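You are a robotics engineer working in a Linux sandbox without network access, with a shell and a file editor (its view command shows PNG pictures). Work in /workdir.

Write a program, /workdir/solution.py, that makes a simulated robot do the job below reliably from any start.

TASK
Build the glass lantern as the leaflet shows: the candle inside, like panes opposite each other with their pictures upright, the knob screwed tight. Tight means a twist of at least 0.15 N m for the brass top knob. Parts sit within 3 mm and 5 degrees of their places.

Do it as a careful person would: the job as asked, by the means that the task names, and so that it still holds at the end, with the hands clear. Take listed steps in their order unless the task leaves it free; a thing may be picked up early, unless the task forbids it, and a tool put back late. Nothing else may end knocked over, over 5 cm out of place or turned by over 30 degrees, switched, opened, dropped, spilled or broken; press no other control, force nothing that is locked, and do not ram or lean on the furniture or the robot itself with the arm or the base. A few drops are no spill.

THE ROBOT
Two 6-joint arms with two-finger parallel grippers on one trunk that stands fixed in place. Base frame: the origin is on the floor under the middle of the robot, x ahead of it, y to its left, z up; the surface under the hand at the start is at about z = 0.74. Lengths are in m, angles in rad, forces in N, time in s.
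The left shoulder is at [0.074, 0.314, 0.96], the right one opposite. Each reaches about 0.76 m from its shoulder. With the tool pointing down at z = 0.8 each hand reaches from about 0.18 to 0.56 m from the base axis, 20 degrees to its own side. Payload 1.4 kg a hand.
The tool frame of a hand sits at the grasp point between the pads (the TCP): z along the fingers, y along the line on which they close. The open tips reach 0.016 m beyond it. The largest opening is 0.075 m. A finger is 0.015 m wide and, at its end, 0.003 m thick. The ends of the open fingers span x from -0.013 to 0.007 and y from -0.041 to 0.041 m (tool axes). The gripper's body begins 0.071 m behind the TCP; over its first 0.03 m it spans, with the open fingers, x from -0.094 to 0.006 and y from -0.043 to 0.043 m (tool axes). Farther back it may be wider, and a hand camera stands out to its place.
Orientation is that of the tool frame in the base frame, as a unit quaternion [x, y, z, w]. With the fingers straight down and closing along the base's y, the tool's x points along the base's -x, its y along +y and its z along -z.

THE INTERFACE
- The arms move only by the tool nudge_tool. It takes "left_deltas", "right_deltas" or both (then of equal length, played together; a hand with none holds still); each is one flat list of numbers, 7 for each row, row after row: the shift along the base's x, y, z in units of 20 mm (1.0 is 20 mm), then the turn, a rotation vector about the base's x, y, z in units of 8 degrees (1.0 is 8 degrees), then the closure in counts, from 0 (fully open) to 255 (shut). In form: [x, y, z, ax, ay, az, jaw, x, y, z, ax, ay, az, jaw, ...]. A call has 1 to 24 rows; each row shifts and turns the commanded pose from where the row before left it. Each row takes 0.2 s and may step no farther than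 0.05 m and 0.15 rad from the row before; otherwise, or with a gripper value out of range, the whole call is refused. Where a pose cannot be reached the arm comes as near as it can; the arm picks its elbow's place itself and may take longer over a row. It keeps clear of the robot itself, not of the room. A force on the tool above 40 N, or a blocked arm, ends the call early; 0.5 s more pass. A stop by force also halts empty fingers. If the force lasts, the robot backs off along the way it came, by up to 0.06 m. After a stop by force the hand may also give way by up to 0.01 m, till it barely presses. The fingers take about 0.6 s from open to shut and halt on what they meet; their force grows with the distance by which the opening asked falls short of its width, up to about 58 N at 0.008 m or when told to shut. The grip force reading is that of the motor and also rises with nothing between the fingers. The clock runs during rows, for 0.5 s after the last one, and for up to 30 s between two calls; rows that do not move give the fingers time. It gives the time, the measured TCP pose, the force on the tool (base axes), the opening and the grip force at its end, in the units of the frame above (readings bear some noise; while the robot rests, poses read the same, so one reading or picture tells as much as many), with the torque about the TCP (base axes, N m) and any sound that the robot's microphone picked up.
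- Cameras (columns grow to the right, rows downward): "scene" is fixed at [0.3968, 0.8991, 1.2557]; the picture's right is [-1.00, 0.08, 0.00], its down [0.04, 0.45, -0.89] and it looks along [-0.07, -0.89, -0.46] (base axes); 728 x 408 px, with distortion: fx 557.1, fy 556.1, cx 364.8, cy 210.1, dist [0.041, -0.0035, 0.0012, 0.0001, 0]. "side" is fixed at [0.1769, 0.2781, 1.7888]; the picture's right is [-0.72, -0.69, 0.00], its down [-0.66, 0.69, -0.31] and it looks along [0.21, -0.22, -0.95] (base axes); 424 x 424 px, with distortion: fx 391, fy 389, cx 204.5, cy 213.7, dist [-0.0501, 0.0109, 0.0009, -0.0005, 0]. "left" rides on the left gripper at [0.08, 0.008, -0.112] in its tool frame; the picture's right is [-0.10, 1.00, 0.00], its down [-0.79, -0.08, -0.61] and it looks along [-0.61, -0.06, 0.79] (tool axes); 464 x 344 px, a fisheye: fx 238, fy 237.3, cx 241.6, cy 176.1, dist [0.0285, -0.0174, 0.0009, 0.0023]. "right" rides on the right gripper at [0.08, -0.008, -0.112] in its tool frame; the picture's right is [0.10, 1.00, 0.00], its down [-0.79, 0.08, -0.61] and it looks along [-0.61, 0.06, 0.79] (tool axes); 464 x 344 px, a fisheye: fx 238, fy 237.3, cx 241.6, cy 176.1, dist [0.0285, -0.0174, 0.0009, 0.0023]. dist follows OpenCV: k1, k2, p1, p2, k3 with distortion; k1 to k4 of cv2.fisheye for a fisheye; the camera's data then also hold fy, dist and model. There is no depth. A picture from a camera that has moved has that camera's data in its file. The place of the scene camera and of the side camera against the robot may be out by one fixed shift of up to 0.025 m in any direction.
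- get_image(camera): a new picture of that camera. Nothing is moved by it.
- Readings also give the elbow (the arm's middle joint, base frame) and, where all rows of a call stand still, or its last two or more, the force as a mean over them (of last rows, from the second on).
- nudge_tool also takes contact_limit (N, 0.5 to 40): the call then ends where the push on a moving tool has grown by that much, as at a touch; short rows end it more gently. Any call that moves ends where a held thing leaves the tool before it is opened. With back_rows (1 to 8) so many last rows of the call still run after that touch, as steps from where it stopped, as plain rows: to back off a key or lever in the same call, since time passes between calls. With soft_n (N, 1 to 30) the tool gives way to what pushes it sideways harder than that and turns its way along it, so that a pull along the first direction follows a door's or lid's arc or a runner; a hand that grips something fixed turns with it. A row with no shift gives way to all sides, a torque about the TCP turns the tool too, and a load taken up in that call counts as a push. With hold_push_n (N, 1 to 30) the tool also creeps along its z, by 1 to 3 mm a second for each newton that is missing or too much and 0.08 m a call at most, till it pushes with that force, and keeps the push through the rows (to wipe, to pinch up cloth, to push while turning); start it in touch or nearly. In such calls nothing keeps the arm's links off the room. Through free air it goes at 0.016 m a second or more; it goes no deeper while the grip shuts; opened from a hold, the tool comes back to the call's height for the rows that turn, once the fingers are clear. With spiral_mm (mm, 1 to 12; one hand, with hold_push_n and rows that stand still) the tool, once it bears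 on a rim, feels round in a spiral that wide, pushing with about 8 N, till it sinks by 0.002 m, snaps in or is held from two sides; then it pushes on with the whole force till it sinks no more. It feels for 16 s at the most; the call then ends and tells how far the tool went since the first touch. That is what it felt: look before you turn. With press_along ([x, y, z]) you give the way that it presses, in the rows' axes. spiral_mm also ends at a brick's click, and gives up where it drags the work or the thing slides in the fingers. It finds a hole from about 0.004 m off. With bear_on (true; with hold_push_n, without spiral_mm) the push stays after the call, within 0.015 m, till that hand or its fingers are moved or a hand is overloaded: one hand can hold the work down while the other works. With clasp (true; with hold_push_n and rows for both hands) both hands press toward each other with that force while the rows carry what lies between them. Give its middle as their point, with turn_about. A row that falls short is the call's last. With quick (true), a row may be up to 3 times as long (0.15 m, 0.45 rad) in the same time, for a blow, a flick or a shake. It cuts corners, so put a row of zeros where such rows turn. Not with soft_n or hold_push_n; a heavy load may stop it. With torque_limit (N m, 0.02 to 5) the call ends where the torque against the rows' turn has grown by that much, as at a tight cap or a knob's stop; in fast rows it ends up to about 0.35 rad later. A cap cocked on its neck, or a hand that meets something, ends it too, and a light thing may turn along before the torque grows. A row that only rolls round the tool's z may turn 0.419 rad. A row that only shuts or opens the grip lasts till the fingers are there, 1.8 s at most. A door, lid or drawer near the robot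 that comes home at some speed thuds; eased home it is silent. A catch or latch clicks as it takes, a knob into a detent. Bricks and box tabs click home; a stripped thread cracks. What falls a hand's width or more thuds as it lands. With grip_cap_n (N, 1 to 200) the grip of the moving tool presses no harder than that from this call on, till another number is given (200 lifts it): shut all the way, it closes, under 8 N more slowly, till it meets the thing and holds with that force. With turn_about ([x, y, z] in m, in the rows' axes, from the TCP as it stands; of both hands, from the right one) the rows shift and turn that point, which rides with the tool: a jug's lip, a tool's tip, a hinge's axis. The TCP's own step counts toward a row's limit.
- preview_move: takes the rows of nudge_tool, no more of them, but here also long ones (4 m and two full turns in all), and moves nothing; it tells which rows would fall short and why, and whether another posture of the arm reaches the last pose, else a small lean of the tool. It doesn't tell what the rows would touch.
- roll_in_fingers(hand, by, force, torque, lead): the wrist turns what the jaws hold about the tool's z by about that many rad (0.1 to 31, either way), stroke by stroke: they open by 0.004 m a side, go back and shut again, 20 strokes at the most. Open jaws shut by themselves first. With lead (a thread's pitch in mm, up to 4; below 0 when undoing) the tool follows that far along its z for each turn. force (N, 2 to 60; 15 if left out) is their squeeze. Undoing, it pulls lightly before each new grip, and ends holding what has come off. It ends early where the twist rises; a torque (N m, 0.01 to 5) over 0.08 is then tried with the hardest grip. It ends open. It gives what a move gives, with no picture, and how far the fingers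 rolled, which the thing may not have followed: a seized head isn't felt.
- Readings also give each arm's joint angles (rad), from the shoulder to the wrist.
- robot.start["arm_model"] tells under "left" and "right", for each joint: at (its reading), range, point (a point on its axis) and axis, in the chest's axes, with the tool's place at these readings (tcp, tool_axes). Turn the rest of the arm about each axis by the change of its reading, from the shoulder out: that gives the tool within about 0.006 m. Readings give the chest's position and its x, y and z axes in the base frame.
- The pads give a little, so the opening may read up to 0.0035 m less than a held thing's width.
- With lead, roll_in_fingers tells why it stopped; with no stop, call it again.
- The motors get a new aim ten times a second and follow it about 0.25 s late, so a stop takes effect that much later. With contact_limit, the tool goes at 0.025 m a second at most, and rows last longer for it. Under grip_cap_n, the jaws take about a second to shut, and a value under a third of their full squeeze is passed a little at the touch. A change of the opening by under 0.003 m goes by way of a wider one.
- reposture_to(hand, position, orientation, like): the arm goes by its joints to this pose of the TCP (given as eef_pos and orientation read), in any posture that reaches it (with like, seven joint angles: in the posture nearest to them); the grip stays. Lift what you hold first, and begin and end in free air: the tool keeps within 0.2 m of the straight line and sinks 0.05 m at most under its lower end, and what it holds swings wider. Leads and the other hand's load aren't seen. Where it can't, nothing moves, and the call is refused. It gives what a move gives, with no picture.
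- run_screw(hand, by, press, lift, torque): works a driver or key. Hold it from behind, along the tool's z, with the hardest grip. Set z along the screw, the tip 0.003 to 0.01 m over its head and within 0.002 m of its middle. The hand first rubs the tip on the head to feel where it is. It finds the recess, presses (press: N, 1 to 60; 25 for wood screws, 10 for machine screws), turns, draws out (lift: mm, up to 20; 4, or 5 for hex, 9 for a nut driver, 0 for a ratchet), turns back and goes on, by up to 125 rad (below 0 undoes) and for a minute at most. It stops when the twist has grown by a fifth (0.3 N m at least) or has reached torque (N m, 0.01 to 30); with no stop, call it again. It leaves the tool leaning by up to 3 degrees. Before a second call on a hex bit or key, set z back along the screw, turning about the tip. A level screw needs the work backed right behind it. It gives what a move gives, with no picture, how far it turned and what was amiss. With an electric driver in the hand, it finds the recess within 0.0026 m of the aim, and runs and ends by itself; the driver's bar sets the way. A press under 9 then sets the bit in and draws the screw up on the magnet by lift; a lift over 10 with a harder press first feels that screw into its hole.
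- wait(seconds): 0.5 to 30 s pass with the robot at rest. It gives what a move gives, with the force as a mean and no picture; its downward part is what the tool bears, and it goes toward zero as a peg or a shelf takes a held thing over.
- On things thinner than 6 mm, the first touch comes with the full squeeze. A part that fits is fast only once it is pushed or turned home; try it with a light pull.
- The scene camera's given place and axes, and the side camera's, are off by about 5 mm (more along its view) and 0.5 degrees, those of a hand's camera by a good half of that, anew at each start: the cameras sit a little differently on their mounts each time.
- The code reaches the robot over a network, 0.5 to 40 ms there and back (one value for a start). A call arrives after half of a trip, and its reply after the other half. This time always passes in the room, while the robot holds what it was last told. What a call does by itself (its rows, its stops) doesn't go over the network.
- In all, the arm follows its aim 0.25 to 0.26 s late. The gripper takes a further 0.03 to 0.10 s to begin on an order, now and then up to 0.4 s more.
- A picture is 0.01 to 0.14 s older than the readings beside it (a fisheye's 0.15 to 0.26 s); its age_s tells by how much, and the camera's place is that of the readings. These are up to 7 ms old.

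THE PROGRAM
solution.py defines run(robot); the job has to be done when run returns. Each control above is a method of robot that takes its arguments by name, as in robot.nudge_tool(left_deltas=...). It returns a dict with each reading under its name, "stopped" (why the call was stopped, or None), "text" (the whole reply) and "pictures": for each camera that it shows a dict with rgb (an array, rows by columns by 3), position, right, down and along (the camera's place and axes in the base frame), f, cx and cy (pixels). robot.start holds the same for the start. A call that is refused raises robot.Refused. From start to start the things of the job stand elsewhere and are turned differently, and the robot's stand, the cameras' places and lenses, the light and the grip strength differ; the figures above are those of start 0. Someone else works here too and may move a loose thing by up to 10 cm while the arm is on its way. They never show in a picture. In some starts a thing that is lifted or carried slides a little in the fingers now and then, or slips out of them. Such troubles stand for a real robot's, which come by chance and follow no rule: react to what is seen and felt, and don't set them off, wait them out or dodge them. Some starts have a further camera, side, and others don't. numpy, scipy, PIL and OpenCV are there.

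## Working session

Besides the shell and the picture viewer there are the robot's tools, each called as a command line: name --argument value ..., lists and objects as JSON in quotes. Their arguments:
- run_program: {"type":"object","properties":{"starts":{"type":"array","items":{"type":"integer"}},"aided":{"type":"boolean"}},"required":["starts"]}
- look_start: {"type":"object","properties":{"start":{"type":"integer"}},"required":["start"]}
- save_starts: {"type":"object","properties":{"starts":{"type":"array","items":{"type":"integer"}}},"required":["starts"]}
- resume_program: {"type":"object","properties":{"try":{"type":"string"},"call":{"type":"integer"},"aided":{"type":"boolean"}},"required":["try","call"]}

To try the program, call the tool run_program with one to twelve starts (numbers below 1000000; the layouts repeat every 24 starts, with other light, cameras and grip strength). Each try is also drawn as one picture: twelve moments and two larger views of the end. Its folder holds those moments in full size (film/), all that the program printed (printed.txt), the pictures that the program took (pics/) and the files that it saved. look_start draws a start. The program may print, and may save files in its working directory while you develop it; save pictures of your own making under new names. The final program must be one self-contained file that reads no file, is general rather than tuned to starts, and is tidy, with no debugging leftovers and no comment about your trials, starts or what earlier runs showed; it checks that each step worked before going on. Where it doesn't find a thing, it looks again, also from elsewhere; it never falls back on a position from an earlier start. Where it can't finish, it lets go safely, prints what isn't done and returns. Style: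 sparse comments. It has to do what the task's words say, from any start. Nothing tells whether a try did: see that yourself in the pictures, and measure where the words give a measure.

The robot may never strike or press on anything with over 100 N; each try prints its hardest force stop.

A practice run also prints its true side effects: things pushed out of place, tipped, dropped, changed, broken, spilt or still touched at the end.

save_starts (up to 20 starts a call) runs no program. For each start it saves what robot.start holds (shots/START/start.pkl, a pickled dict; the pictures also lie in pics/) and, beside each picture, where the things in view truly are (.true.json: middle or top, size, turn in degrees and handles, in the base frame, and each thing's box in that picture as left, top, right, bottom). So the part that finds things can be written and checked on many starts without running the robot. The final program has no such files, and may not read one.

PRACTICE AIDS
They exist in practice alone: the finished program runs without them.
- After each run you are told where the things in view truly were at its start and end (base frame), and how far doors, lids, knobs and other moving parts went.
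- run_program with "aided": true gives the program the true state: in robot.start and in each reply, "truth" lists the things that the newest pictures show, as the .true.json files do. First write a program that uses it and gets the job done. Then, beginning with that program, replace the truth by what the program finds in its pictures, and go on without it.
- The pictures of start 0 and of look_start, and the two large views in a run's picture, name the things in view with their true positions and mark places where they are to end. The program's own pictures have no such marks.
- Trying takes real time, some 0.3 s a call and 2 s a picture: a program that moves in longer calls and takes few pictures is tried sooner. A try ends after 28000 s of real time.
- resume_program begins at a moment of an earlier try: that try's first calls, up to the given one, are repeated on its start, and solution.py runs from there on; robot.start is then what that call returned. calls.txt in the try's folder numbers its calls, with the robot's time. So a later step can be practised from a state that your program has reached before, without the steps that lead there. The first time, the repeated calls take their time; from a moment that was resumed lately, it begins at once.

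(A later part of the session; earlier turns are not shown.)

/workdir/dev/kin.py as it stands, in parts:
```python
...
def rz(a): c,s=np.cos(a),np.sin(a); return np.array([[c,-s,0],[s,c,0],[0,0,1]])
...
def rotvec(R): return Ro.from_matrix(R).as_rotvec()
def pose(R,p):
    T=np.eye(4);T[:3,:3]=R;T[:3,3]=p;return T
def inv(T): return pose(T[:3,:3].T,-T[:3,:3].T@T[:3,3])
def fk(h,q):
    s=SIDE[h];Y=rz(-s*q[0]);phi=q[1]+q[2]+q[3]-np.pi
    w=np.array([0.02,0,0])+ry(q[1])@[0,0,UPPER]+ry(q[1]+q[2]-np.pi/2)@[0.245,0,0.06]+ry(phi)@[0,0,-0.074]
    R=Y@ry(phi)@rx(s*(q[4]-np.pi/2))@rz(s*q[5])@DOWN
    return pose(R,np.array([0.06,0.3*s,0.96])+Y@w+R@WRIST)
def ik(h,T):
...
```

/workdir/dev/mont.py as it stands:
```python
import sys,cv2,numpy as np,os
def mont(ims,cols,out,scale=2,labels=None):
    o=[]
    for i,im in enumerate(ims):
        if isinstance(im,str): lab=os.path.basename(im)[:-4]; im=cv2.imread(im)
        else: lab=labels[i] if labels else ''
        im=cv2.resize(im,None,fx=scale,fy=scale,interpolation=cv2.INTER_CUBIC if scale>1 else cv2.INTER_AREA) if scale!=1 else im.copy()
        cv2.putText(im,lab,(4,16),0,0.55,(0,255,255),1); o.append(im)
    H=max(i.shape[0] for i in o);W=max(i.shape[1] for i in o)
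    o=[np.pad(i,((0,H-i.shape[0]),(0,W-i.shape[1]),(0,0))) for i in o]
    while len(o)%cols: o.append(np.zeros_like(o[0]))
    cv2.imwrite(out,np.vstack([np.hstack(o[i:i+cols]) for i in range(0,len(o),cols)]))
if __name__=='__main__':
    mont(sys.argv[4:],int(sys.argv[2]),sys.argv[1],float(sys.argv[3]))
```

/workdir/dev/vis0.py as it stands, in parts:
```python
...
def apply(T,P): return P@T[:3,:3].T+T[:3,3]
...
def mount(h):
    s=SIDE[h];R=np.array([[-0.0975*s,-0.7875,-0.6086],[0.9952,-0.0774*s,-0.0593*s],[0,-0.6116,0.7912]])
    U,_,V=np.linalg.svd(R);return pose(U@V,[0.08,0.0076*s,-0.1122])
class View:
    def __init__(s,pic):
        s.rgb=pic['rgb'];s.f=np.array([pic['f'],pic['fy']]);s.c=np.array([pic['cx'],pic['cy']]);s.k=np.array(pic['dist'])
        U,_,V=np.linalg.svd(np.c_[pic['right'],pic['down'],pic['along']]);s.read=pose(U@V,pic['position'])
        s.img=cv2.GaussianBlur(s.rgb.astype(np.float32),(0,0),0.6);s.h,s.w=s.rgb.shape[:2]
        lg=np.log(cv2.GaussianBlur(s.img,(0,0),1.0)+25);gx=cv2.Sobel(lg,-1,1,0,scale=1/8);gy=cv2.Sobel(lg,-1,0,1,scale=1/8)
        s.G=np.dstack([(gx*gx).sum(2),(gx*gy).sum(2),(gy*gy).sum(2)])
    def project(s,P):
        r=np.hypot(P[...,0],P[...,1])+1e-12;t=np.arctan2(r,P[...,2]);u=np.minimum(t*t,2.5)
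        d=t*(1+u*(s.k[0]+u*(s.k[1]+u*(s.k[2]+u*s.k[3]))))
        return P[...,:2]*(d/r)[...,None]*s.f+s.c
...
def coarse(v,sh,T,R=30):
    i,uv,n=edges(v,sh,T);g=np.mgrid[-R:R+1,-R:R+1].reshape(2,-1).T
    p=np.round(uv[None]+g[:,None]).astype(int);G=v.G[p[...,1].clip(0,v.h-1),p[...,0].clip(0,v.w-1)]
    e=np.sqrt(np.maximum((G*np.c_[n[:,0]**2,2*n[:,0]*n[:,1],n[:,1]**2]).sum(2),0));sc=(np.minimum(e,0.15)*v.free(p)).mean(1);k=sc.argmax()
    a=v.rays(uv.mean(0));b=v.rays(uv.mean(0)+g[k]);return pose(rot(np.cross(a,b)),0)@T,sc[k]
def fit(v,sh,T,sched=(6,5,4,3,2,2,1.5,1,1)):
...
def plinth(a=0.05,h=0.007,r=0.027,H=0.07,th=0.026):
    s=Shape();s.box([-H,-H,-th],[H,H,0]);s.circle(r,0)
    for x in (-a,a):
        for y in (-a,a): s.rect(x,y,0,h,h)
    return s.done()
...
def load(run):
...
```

```bash
cd /workdir; cut -c1-175 runs/005_start3/log.txt | grep -v "^right_\|^left_\|^chest" | awk 'NR>=10 && NR<=27 || NR>=62'; cat > /tmp/k.py <<'E'
import sys; sys.path.insert(0,'/workdir/dev')
from vis0 import *
from mont import mont
vs,th=load('005_start3')
for i,v in enumerate(vs):
    print(i,v.tag[:9],[t['centre'] for t in v.truth if 'plinth' in t['name']],end='; ')
f=lambda x:(255*(x/255.)**0.8).astype(np.uint8)
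mont([f(v.rgb[0:170,150:330,::-1]) for v in vs[:6]],3,'/workdir/v/a.png',3)
E
python3 /tmp/k.py
```

```text
t21.7 l at [0.3163 0.0816 0.949 ] err mm [ 0.2 -0.2 -1. ] deg [0.1 0.2 0.2] F [1.9, -1.0, 0.6] [-0.02, 0.07, -0.04] op 0.0753 0.1 m 0.43 
t23.6 l at [0.3162 0.0809 0.807 ] err mm [ 0.1 -0.9  1. ] deg [-0.3 -0.1  0.3] F [-0.4, 0.4, 0.8] [-0.02, 0.03, -0.01] op 0.0753 0.1 m 0.97 
t25.4 l at [0.3151 0.0811 0.8059] err mm [-1.  -0.7 -0.1] deg [-0.   0.2 -0. ] F [-0.9, 0.4, 0.8] [0.04, -0.02, 0.0] op 0.0753 0.1 m 0.97 
t27.3 l at [0.3157 0.0821 0.8052] err mm [-0.4  0.3 -0.8] deg [-0.1  0.1  0.3] F [0.4, -0.2, 0.0] [-0.05, -0.03, 0.01] op 0.0753 0.0 m 0.97 
t29.1 l at [0.3145 0.0826 0.8033] err mm [-1.6  0.8 -2.7] deg [0.2 0.6 0.1] F [0.2, 0.7, -0.3] [0.02, -0.02, 0.01] op 0.0753 0.1 m 0.97 
t31.0 l at [0.3151 0.0817 0.8056] err mm [-1.  -0.1 -0.4] deg [-0.2  0.   0.1] F [-0.7, -0.7, 0.6] [0.01, -0.02, 0.0] op 0.0753 0.0 m 0.97 
t32.8 l at [0.3151 0.0818 0.8052] err mm [-1.   0.  -0.8] deg [-0.2  0.2  0.1] F [-0.8, -0.3, 0.6] [-0.01, 0.0, 0.0] op 0.0753 0.0 m 0.97 
t34.7 l at [0.3155 0.0804 0.8066] err mm [-0.6 -1.4  0.6] deg [-0.1  0.1  0.1] F [0.9, -0.4, 0.2] [0.0, 0.01, -0.03] op 0.0753 0.0 m 0.97 
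t36.5 l at [0.3142 0.0814 0.8054] err mm [-1.9 -0.4 -0.6] deg [-0.   0.2  0.1] F [-0.6, 0.2, 0.7] [-0.02, 0.03, 0.01] op 0.0753 0.0 m 0.97 
t38.4 l at [0.3146 0.0812 0.8051] err mm [-1.5 -0.6 -0.9] deg [-0.   0.2  0.1] F [-0.3, -1.1, 0.3] [0.0, -0.03, 0.01] op 0.0753 0.1 m 0.97 
t40.2 l at [0.3145 0.0822 0.8054] err mm [-1.6  0.4 -0.6] deg [ 0.3  0.2 -0. ] F [-0.1, -0.2, 0.0] [-0.03, 0.0, -0.03] op 0.0753 0.1 m 0.97 
t42.1 l at [0.3138 0.0817 0.8055] err mm [-2.3 -0.1 -0.5] deg [-0.   0.3  0.1] F [0.9, -0.1, -0.8] [0.0, -0.04, 0.07] op 0.0753 0.0 m 0.97 
t43.9 l at [0.3141 0.0817 0.8052] err mm [-2.  -0.1 -0.8] deg [0.2 0.1 0.1] F [0.0, -0.8, -0.5] [-0.03, -0.01, 0.0] op 0.0753 0.1 m 0.97 
t45.7 l at [0.3146 0.0825 0.8048] err mm [-1.5  0.7 -1.2] deg [ 0.   0.3 -0.2] F [-1.4, 0.8, 0.6] [0.04, -0.03, 0.02] op 0.0753 0.0 m 0.97 
t48.5 l at [0.3149 0.0819 0.8062] err mm [-1.2  0.1  0.2] deg [-0.1  0.1  0.1] F [-0.8, 0.5, 0.1] [-0.02, 0.02, 0.02] op 0.0753 0.0 m 0.97 
t51.1 l at [0.3153 0.0815 0.8058] err mm [-0.8 -0.3 -0.2] deg [-0.2  0.1  0.1] F [-1.7, 0.8, -0.4] [-0.05, -0.03, -0.01] op 0.0753 0.1 m 0.97 
t53.7 l at [0.3151 0.0819 0.805 ] err mm [-1.   0.1 -1. ] deg [ 0.2  0.1 -0. ] F [-0.6, -0.6, 0.6] [-0.01, 0.0, -0.02] op 0.0753 0.0 m 0.97 
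t55.2 l at [0.3145 0.0826 0.9468] err mm [-1.6  0.8 -3.2] deg [ 0.4  0.4 -0.3] F [-0.4, -0.2, -1.0] [-0.01, -0.02, -0.04] op 0.0753 0.0 m 0.43 
t125.3 r at [ 0.4829 -0.2087  0.9079] err mm [-59.3  80.6   7.9] deg [  2.5   4.6 -21.1] F [-2.1, -0.8, -0.5] [0.0, -0.08, 0.03] op 0.0752 0.0 m 1.27 
t128.0 r at [ 0.1922 -0.3206  0.9915] err mm [-57.8  79.4  11.5] deg [-11.8   4.4 -17.9] F [2.2, 0.4, 0.4] [0.03, -0.01, -0.05] op 0.0752 0.1 m 0.22 
t130.3 r at [ 0.3399 -0.2309  0.8579] err mm [-58.1  79.1  11.9] deg [-11.5   4.3 -18. ] F [-2.5, -1.1, 0.4] [0.04, -0.01, 0.04] op 0.0 40.9 m 0.62 
t134.8 r at [ 0.3412 -0.2303  0.765 ] err mm [-56.8  79.7  19. ] deg [-11.5   4.3 -18.1] F [-0.2, -0.4, 4.3] [-0.04, -0.01, 0.02] op 0.0 40.8 m 0.95 
clock: 134.8
right joints allow a turn about the tool's z of: [1.396, -2.793]
t136.0 r at [ 0.3412 -0.2304  0.7651] err mm [ 0.  -0.1  0.1] deg [0. 0. 0.] F [0.6, 0.3, 4.0] [0.0, -0.05, -0.02] op 0.0 41.0 m 0.81 
t137.1 r at [ 0.3418 -0.2305  0.7642] err mm [ 0.6 -0.2  7.2] deg [ 0.1 -0.1  0. ] F [-0.9, 0.7, 8.7] [-0.02, -0.07, 0.02] op 0.0 40.9 m 0.84 
t138.4 r at [ 0.3376 -0.2313  0.7977] err mm [-3.6 -1.  -9.3] deg [-0.1  0.6  0.1] F [0.0, 0.4, -0.6] [0.02, 0.03, -0.01] op 0.0 41.2 m 0.67 
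t142.7 r at [ 0.4464 -0.4401  0.8194] err mm [-1.6 -0.1 -6.6] deg [-0.4 -0.6  0.1] F [-1.5, 1.1, 0.1] [-0.01, 0.01, -0.02] op 0.0 41.4 m 0.25 
t144.6 r at [ 0.4475 -0.4409  0.7581] err mm [-0.5 -0.9 -3.9] deg [-0.4 -0.6  0.1] F [-0.4, -0.8, 2.0] [0.0, 0.0, 0.01] op 0.0 41.1 m 0.25 
t145.9 r at [ 0.4478 -0.4365  0.7583] err mm [-0.2 -4.5 -3.7] deg [-0.8 -0.5 -0.2] F [0.0, -1.3, 0.6] [0.04, 0.01, 0.0] op 0.0 41.4 m 0.27 
t147.2 r at [ 0.4477 -0.4317  0.7582] err mm [-0.3 -7.7 -3.8] deg [-1.6 -0.3 -0.3] F [1.6, -2.0, 1.7] [-0.04, 0.0, -0.02] op 0.0 40.9 m 0.28 
t148.6 r at [ 0.4479 -0.4251  0.7582] err mm [-0.1 -9.1 -3.8] deg [-1.9 -0.5 -0.3] F [1.7, -0.8, 1.4] [-0.07, -0.02, 0.0] op 0.0 41.3 m 0.30 
t149.9 r at [ 0.4479 -0.4172  0.758 ] err mm [-0.1 -9.2 -4. ] deg [-1.9 -0.5 -0.4] F [2.2, -1.6, 0.5] [0.02, 0.01, -0.02] op 0.0 40.8 m 0.32 
t151.2 r at [ 0.4479 -0.4108  0.7596] err mm [ -0.1 -10.8  -2.4] deg [-2.4 -0.5 -0.6] F [0.4, -2.3, 1.9] [0.04, 0.02, 0.02] op 0.0 41.0 m 0.34 
t152.5 r at [ 0.4483 -0.4038  0.7605] err mm [  0.3 -11.8  -1.5] deg [-2.6 -0.6 -0.6] F [0.5, -3.3, 2.4] [0.05, -0.03, 0.04] op 0.0 40.8 m 0.37 
t153.8 r at [ 0.4486 -0.396   0.761 ] err mm [  0.6 -12.   -1. ] deg [-2.6 -0.6 -0.6] F [-0.1, -2.8, 2.1] [0.02, 0.0, 0.01] op 0.0 41.3 m 0.39 
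t154.8 r at [ 0.4463 -0.4129  0.7578] err mm [-1.7  1.1 -4.2] deg [-0.6 -0.3  0.2] F [-2.0, 1.1, 2.8] [0.04, 0.02, -0.06] op 0.0 40.5 m 0.31 
t156.7 r at [ 0.4451 -0.4135  0.9416] err mm [-2.9  0.5 -8.4] deg [-0.6  0.4  0. ] F [-1.0, 0.0, -0.7] [-0.04, -0.03, 0.0] op 0.0 41.2 m 0.22 
0 post [[0.365, 0.042, 0.753]]; 1 post [[0.365, 0.042, 0.753]]; 2 post [[0.365, 0.042, 0.753]]; 3 post [[0.365, 0.042, 0.753]]; 4 post [[0.365, 0.042, 0.753]]; 5 post [[0.365, 0.042, 0.753]]; 6 lash [[0.434, 0.067, 0.753]]; 7 lash [[0.444, 0.071, 0.753]]; 8 lash [[0.444, 0.071, 0.753]]; 9 lash [[0.444, 0.071, 0.753]]; 10 lash [[0.444, 0.071, 0.753]]; 11 lash [[0.444, 0.071, 0.753]]; 12 lash [[0.444, 0.071, 0.753]]; 13 lash [[0.444, 0.071, 0.753]]; 14 lash [[0.444, 0.071, 0.753]]; 15 lash [[0.444, 0.071, 0.753]]; 16 lash [[0.444, 0.071, 0.753]]; 17 lash [[0.444, 0.071, 0.753]]; 18 lash [[0.444, 0.071, 0.753]]; 19 brass can [[0.444, 0.071, 0.753]]; 20 brass can [[0.444, 0.071, 0.753]]; 21 brass can [[0.444, 0.071, 0.753]]; 22 brass can [[0.444, 0.071, 0.753]]; 23 stub cand [[0.444, 0.071, 0.753]]; 24 stub cand [[0.444, 0.071, 0.753]]; 25 stub cand [[0.444, 0.071, 0.753]]; 26 stub cand [[0.444, 0.071, 0.753]]; 27 stub cand [[0.444, 0.071, 0.753]]; 28 copper co [[0.444, 0.071, 0.753]]; 29 copper co [[0.444, 0.071, 0.753]]; 30 copper co [[0.444, 0.071, 0.753]]; 31 copper co [[0.444, 0.071, 0.753]]; 32 copper co [[0.444, 0.071, 0.753]]; 33 lantern r [[0.444, 0.071, 0.753]]; 34 lantern r [[0.444, 0.071, 0.753]]; 35 lantern r [[0.444, 0.071, 0.753]]; 36 lantern r [[0.444, 0.071, 0.753]]; 37 lantern r [[0.444, 0.071, 0.753]]; 38 brass top [[0.444, 0.071, 0.753]]; 39 brass top [[0.444, 0.071, 0.753]]; 40 brass top [[0.444, 0.071, 0.753]]; 41 brass top [[0.444, 0.071, 0.753]]; 42 brass top [[0.444, 0.071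, 0.753]]; 43 push [[0.444, 0.071, 0.753]]; 
```

View /workdir/v/a.png

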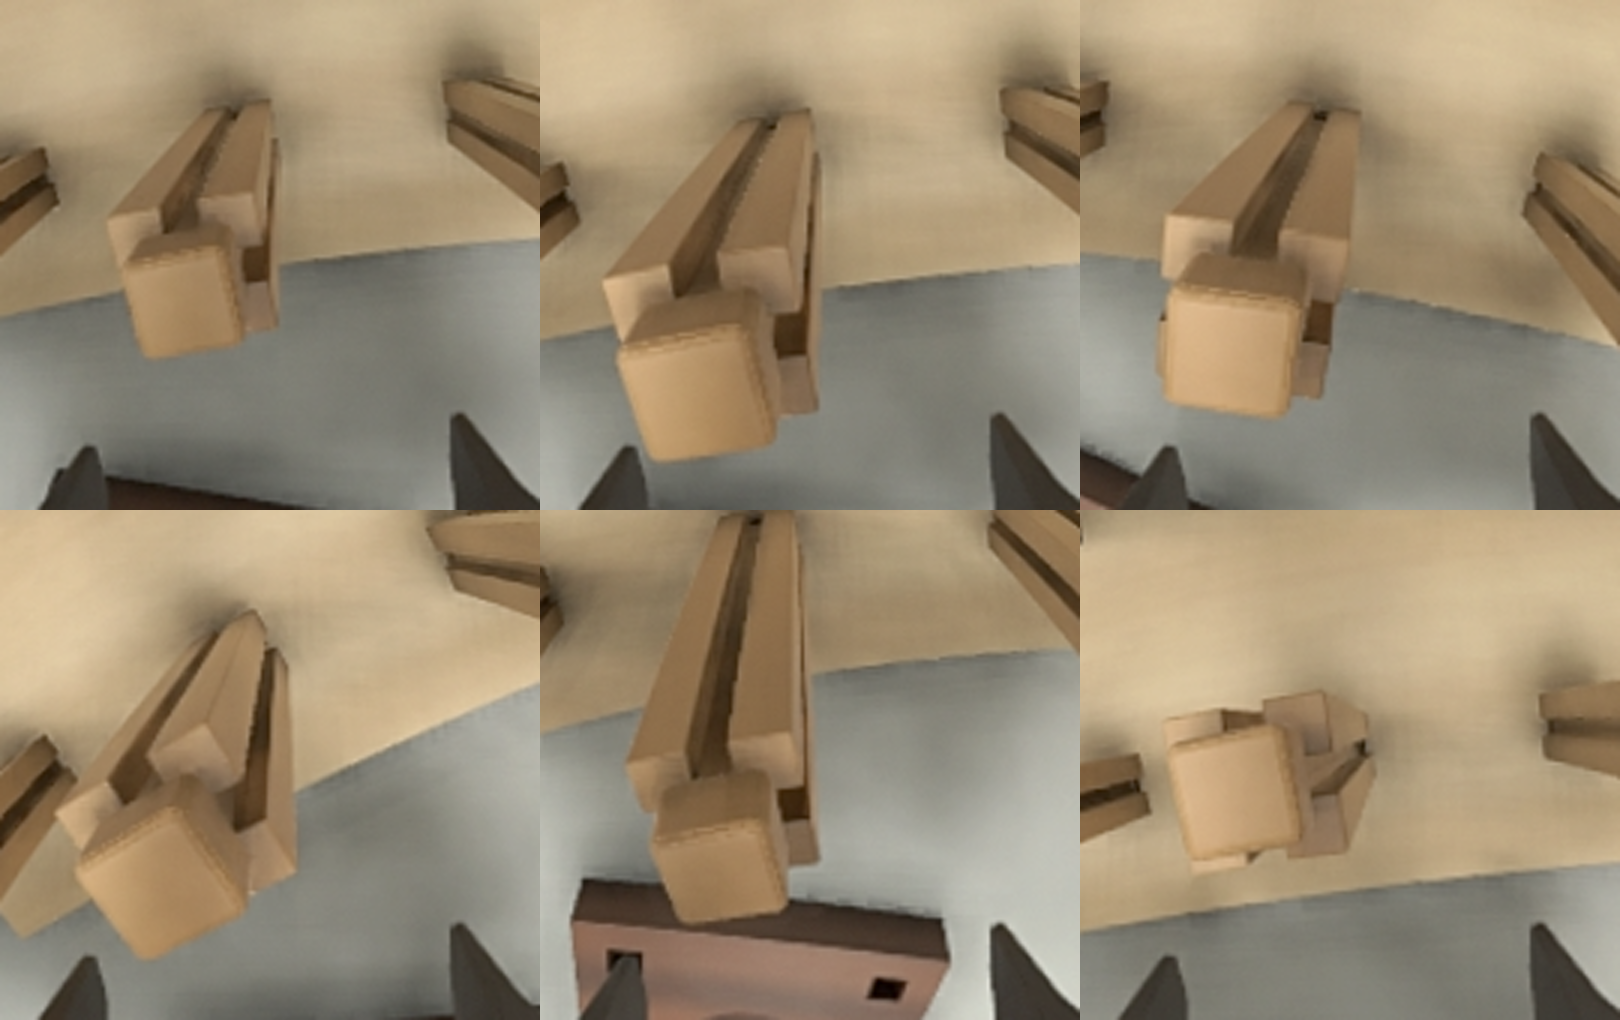

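```bash
cd /workdir; sed -i 's|s.img=cv2.GaussianBlur(s.rgb.astype(np.float32),(0,0),0.6);|s.img=cv2.GaussianBlur(((s.rgb/128)**2.1*128).astype(np.float32),(0,0),0.6);|; s|lg=np.log(cv2.GaussianBlur(s.img,(0,0),1.0)+25)|lg=np.log(cv2.GaussianBlur(s.rgb.astype(np.float32),(0,0),1.2)+25)|' dev/vis0.py; cat > /tmp/k.py <<'E'
import sys; sys.path.insert(0,'/workdir/dev')
from vis0 import *
from mont import mont
import pickle
np.set_printoptions(precision=2,suppress=True,linewidth=200)
L=pickle.load(open('/workdir/runs/005_start3/log.pkl','rb'))
for e in L:
    if e[0]=='move':
        for l in e[1]['text'].split('\n'):
            if not l.startswith(('left','right','chest','clock')) or 'reach' in l: print(e[1]['clock'],l,e[3][:3,3],ik(e[2],e[3]))
vs,th=load('005_start3')
sh=plinth(0.0501,0.0068,0.0269,0.07,0.0244);W=pose(rz(np.radians(-20)),[0.444,0.071,0.766]);ref=None
for v in vs[7:19]:
    T,sc=coarse(v,sh,inv(v.read)@W);T,H,q,m=fit(v,sh,T)
    C=fk('left',v.q)@mount('left')
    Wm=C@T
    if ref is None: ref=Wm;T0=T;C0=C
    uv=v.project(apply(T,sh.P));uv0=v.project(apply(inv(C)@ref,sh.P))
    print('%.2f'%q,(Wm[:3,3]-ref[:3,3])*1e3,np.degrees(rotvec(Wm[:3,:3]@ref[:3,:3].T)),(uv-uv0).mean(0),(v.q-ik('left',v.cmd)[0])*1e3)
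ims=[]
for i in (19,20,21,23,24,25,28,29,30,32,38,39,40,41,42):
    v=vs[i];p=[t['centre'] for t in v.truth if t['name']==v.tag]
    if not p: continue
    u,w=v.project(apply(inv(v.read),np.array(p[0]))).astype(int)
    ims.append(cv2.getRectSubPix(v.rgb[...,::-1].copy(),(120,120),(int(u),int(w))))
mont(ims,5,'/workdir/v/a.png',3)
E
python3 /tmp/k.py
```

```text
97.0 right hand out of reach, approached as far as the arm can: row 1 (row 1: the arm would meet the robot's body; short by 0.011 m and 0.087 rad) [ 0.27 -0.16  0.78] (array([ 0.6 ,  0.06,  2.92, -0.54,  1.57, -0.  ]), np.float64(0.13071724997064438))
100.9 right hand out of reach, approached as far as the arm can: row 9 (row 9: joint 4 at its end (1 is at the shoulder); short by 0.026 m and 0.035 rad) [ 0.56 -0.2   0.9 ] (array([0.19, 0.73, 1.16, 0.81, 1.57, 0.  ]), np.float64(0.5348989080677968))
113.8 right hand out of reach, approached as far as the arm can: row 6 (row 6: the arm can't take that pose from this posture; short by 0.022 m and 0.035 rad) [ 0.64 -0.29  0.9 ] (array([ 0.02,  1.23,  0.24,  1.23,  1.57, -0.  ]), np.float64(-0.13344187596444623))
1.00 [0. 0. 0.] [0. 0. 0.] [-0. -0.] [ 2.78  1.7  -1.26  0.22 -2.75  1.9 ]
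0.99 [-0.08 -0.6   0.91] [ 0.08 -0.14 -0.06] [-0.3   0.85] [-2.22 -0.3   1.74 -0.78 -0.75  3.9 ]
0.99 [-0.02 -1.46  1.21] [-0.07 -0.19 -0.14] [-0.95  1.45] [-0.22  6.7  -0.26  0.22 -4.75  1.9 ]
0.99 [ 0.03 -0.73  0.62] [-0.02 -0.03 -0.14] [-0.45  0.74] [-0.22 -3.3   6.74 -7.78 -2.75  1.9 ]
0.99 [-0.11 -0.81  0.89] [-0.02 -0.06 -0.19] [-0.52  0.91] [-0.22 -0.3   1.74 -0.78 -4.75 -0.1 ]
0.99 [-0.23 -0.63  0.66] [ 0.01 -0.08 -0.08] [-0.46  0.61] [ 2.78 -0.3  -3.26  2.22 -0.75  5.9 ]
1.00 [ 0.05 -0.58  0.87] [-0.08 -0.07 -0.13] [-0.29  0.87] [ 2.78 -0.3   1.74  0.22 -2.75  3.9 ]
0.99 [ 0.02 -0.03  0.56] [-0.01 -0.07 -0.07] [0.1  0.43] [ 2.78 -0.3   3.74 -2.78 -0.75  3.9 ]
0.99 [-0.15 -0.96  0.89] [-0.07 -0.17 -0.2 ] [-0.65  0.96] [ 2.78 -0.3   1.74  2.22  2.25  1.9 ]
1.00 [0.42 0.15 0.81] [-0.08 -0.18 -0.06] [0.43 0.71] [ 1.78 -0.3   3.74 -0.78 -4.75  3.9 ]
0.98 [ 0.34 -0.29  1.03] [-0.08 -0.12 -0.02] [0.09 1.01] [ 2.78 -0.3   1.74  0.22 -0.75  5.9 ]
0.99 [-0.07  0.76  0.37] [-0.01 -0.08  0.02] [ 0.65 -0.07] [-0.22 -0.3   5.74 -0.78 -4.75 -3.1 ]
```

View /workdir/v/a.png

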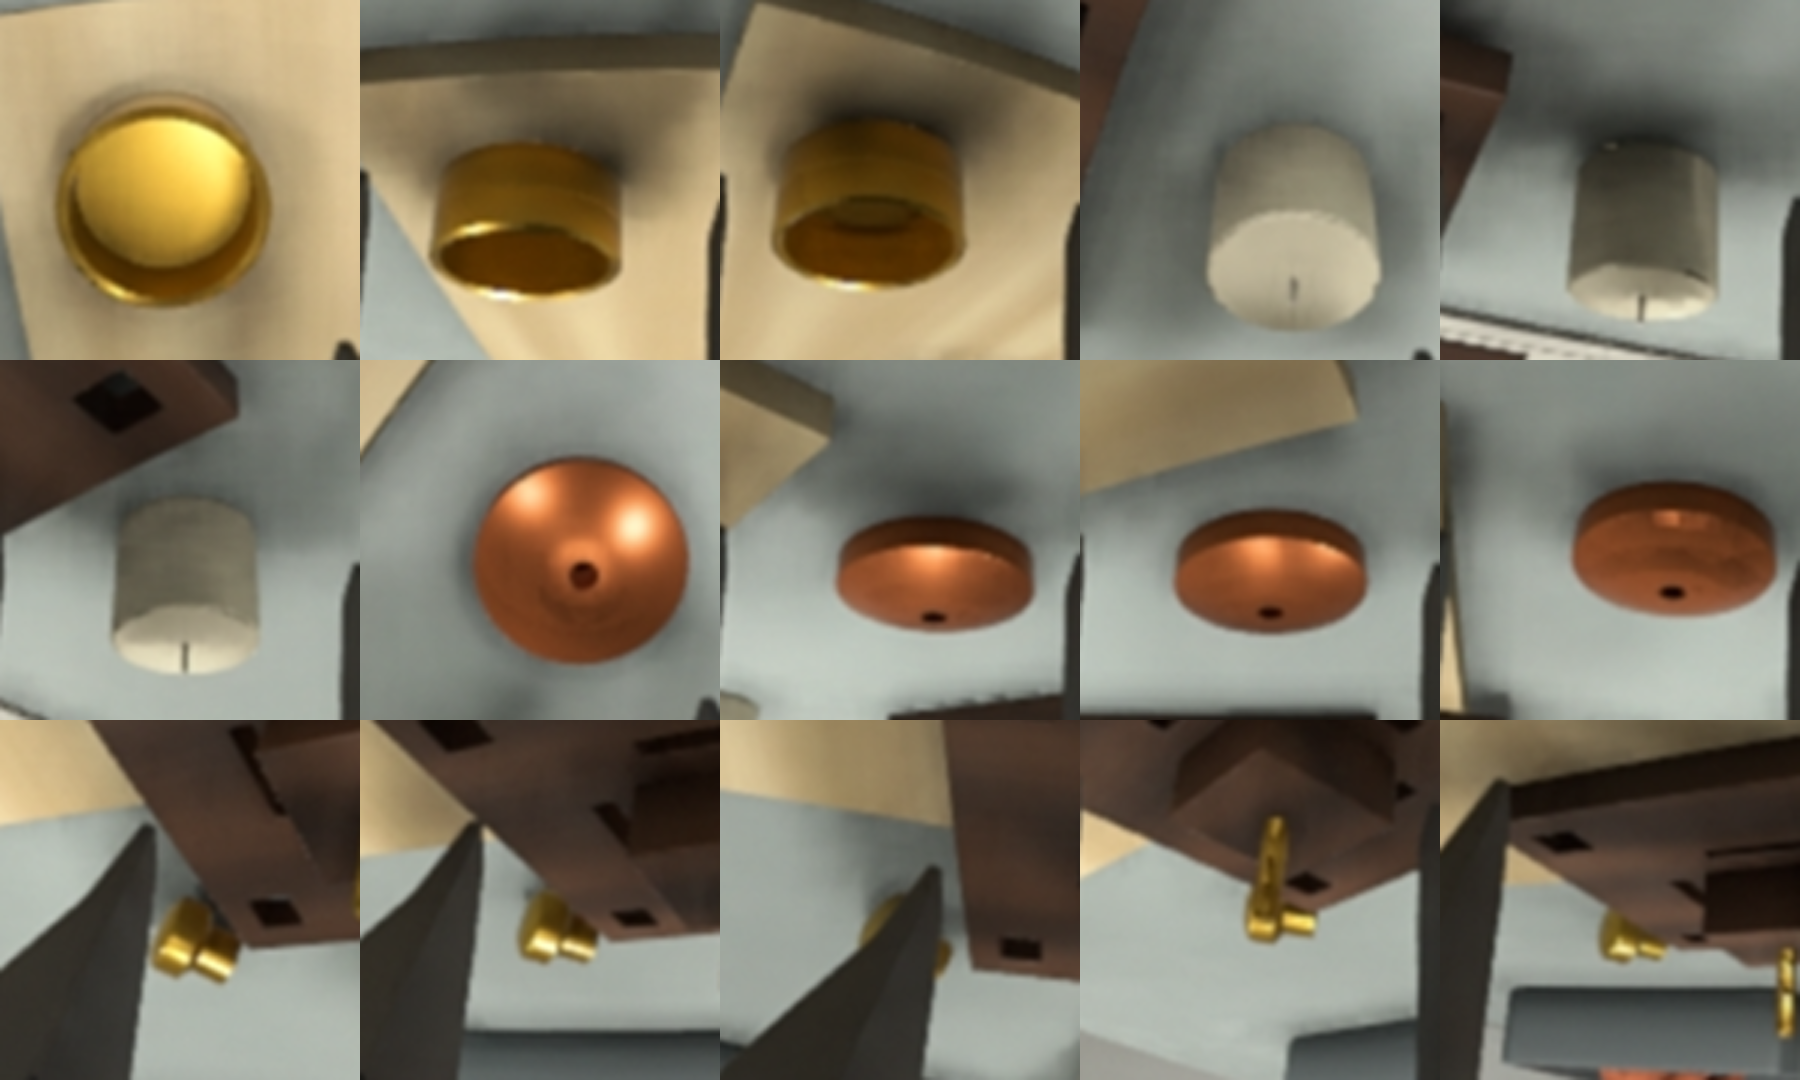

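```bash
cd /workdir; ls -la . dev runs v | head -120; cat dev/kin.py
```

```text
.:
total 40
drwxr-xr-x  8 agent agent 4096 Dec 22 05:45 .
drwxr-xr-x 22 root  root  4096 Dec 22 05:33 ..
drwxr-xr-x  2 agent agent 4096 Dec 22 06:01 dev
drwxr-xr-x  2 agent agent 4096 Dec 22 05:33 pics
drwxr-xr-x  8 agent agent 4096 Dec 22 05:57 runs
drwxr-xr-x 26 agent agent 4096 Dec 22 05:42 shots
-rw-r--r--  1 agent agent 6633 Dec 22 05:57 solution.py
drwxr-xr-x  3 agent agent 4096 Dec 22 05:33 start0
drwxr-xr-x  2 agent agent 4096 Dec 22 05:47 v

dev:
total 40
drwxr-xr-x 2 agent agent 4096 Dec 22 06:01 .
drwxr-xr-x 8 agent agent 4096 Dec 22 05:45 ..
-rw-r--r-- 1 agent agent 2415 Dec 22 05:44 e1.py
-rw-r--r-- 1 agent agent 1423 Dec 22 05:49 e2.py
-rw-r--r-- 1 agent agent 2930 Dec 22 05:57 e3.py
-rw-r--r-- 1 agent agent 1748 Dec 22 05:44 kin.py
-rw-r--r-- 1 agent agent  817 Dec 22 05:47 mont.py
-rw-r--r-- 1 agent agent 6796 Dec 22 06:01 vis0.py
-rw-r--r-- 1 agent agent 1955 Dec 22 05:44 xbase.py

runs:
total 32
drwxr-xr-x 8 agent agent 4096 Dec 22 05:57 .
drwxr-xr-x 8 agent agent 4096 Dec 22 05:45 ..
drwxr-xr-x 4 agent agent 4096 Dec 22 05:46 003_start0
drwxr-xr-x 4 agent agent 4096 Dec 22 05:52 004_start11
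drwxr-xr-x 4 agent agent 4096 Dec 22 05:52 004_start14
drwxr-xr-x 4 agent agent 4096 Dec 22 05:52 004_start23
drwxr-xr-x 4 agent agent 4096 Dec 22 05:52 004_start9
drwxr-xr-x 4 agent agent 4096 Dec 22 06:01 005_start3

v:
total 18512
drwxr-xr-x 2 agent agent    4096 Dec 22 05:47 .
drwxr-xr-x 8 agent agent    4096 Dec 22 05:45 ..
-rw-r--r-- 1 agent agent 1491877 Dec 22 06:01 a.png
-rw-r--r-- 1 agent agent 2591400 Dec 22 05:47 b.png
-rw-r--r-- 1 agent agent 2603802 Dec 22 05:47 c.png
-rw-r--r-- 1 agent agent  919711 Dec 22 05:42 left.png
-rw-r--r-- 1 agent agent  897773 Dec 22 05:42 right.png
-rw-r--r-- 1 agent agent 1872597 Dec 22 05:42 scene.png
-rw-r--r-- 1 agent agent 1122411 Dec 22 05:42 side.png
-rw-r--r-- 1 agent agent 3695274 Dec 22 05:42 sides0.png
-rw-r--r-- 1 agent agent 3731260 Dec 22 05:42 sides1.png
import numpy as np
from scipy.spatial.transform import Rotation as Ro
SIDE={'left':1.0,'right':-1.0}
DOWN=np.diag([-1.0,1.0,-1.0])
WRIST=np.array([0.044,0,0.1663])
UPPER,FORE,FORE_ANG=0.264,np.hypot(0.245,0.06),np.arctan2(0.06,0.245)
LO=np.array([-2.583,-1.536,0.035,-1.536,0.035,-2.059]);HI=np.array([3.019,2.059,3.054,1.536,3.107,2.059])
def rx(a): c,s=np.cos(a),np.sin(a); return np.array([[1,0,0],[0,c,-s],[0,s,c]])
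def ry(a): c,s=np.cos(a),np.sin(a); return np.array([[c,0,s],[0,1,0],[-s,0,c]])
def rz(a): c,s=np.cos(a),np.sin(a); return np.array([[c,-s,0],[s,c,0],[0,0,1]])
def rot(v): return Ro.from_rotvec(v).as_matrix()
def rotvec(R): return Ro.from_matrix(R).as_rotvec()
def pose(R,p):
    T=np.eye(4);T[:3,:3]=R;T[:3,3]=p;return T
def inv(T): return pose(T[:3,:3].T,-T[:3,:3].T@T[:3,3])
def fk(h,q):
    s=SIDE[h];Y=rz(-s*q[0]);phi=q[1]+q[2]+q[3]-np.pi
    w=np.array([0.02,0,0])+ry(q[1])@[0,0,UPPER]+ry(q[1]+q[2]-np.pi/2)@[0.245,0,0.06]+ry(phi)@[0,0,-0.074]
    R=Y@ry(phi)@rx(s*(q[4]-np.pi/2))@rz(s*q[5])@DOWN
    return pose(R,np.array([0.06,0.3*s,0.96])+Y@w+R@WRIST)
def ik(h,T):
    s=SIDE[h];R=T[:3,:3];w=T[:3,3]-R@WRIST-[0.06,0.3*s,0.96]
    yaw=np.arctan2(w[1],w[0]);M=rz(-yaw)@R@DOWN
    phi=np.arctan2(M[0,2],M[2,2]);a=np.arcsin(np.clip(-M[1,2],-1,1));b=np.arctan2(M[1,0],M[1,1])
    r=np.hypot(w[0],w[1])-0.02+0.074*np.sin(phi);z=w[2]+0.074*np.cos(phi);d=np.hypot(r,z)
    c=(d*d-UPPER**2-FORE**2)/(2*UPPER*FORE)
    e=np.arccos(np.clip(c,-1,1))
    q2=np.arctan2(r,z)-np.arctan2(FORE*np.sin(e),UPPER+FORE*np.cos(e));q3=e+FORE_ANG
    q=np.array([-s*yaw,q2,q3,phi+np.pi-q2-q3,np.pi/2+s*a,s*b])
    return q,min((q-LO).min(),(HI-q).min(),(UPPER+FORE-d)*10)
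def down(yaw=0,tilt=0,roll=0): return rz(yaw)@ry(-tilt)@rx(roll)@DOWN
```

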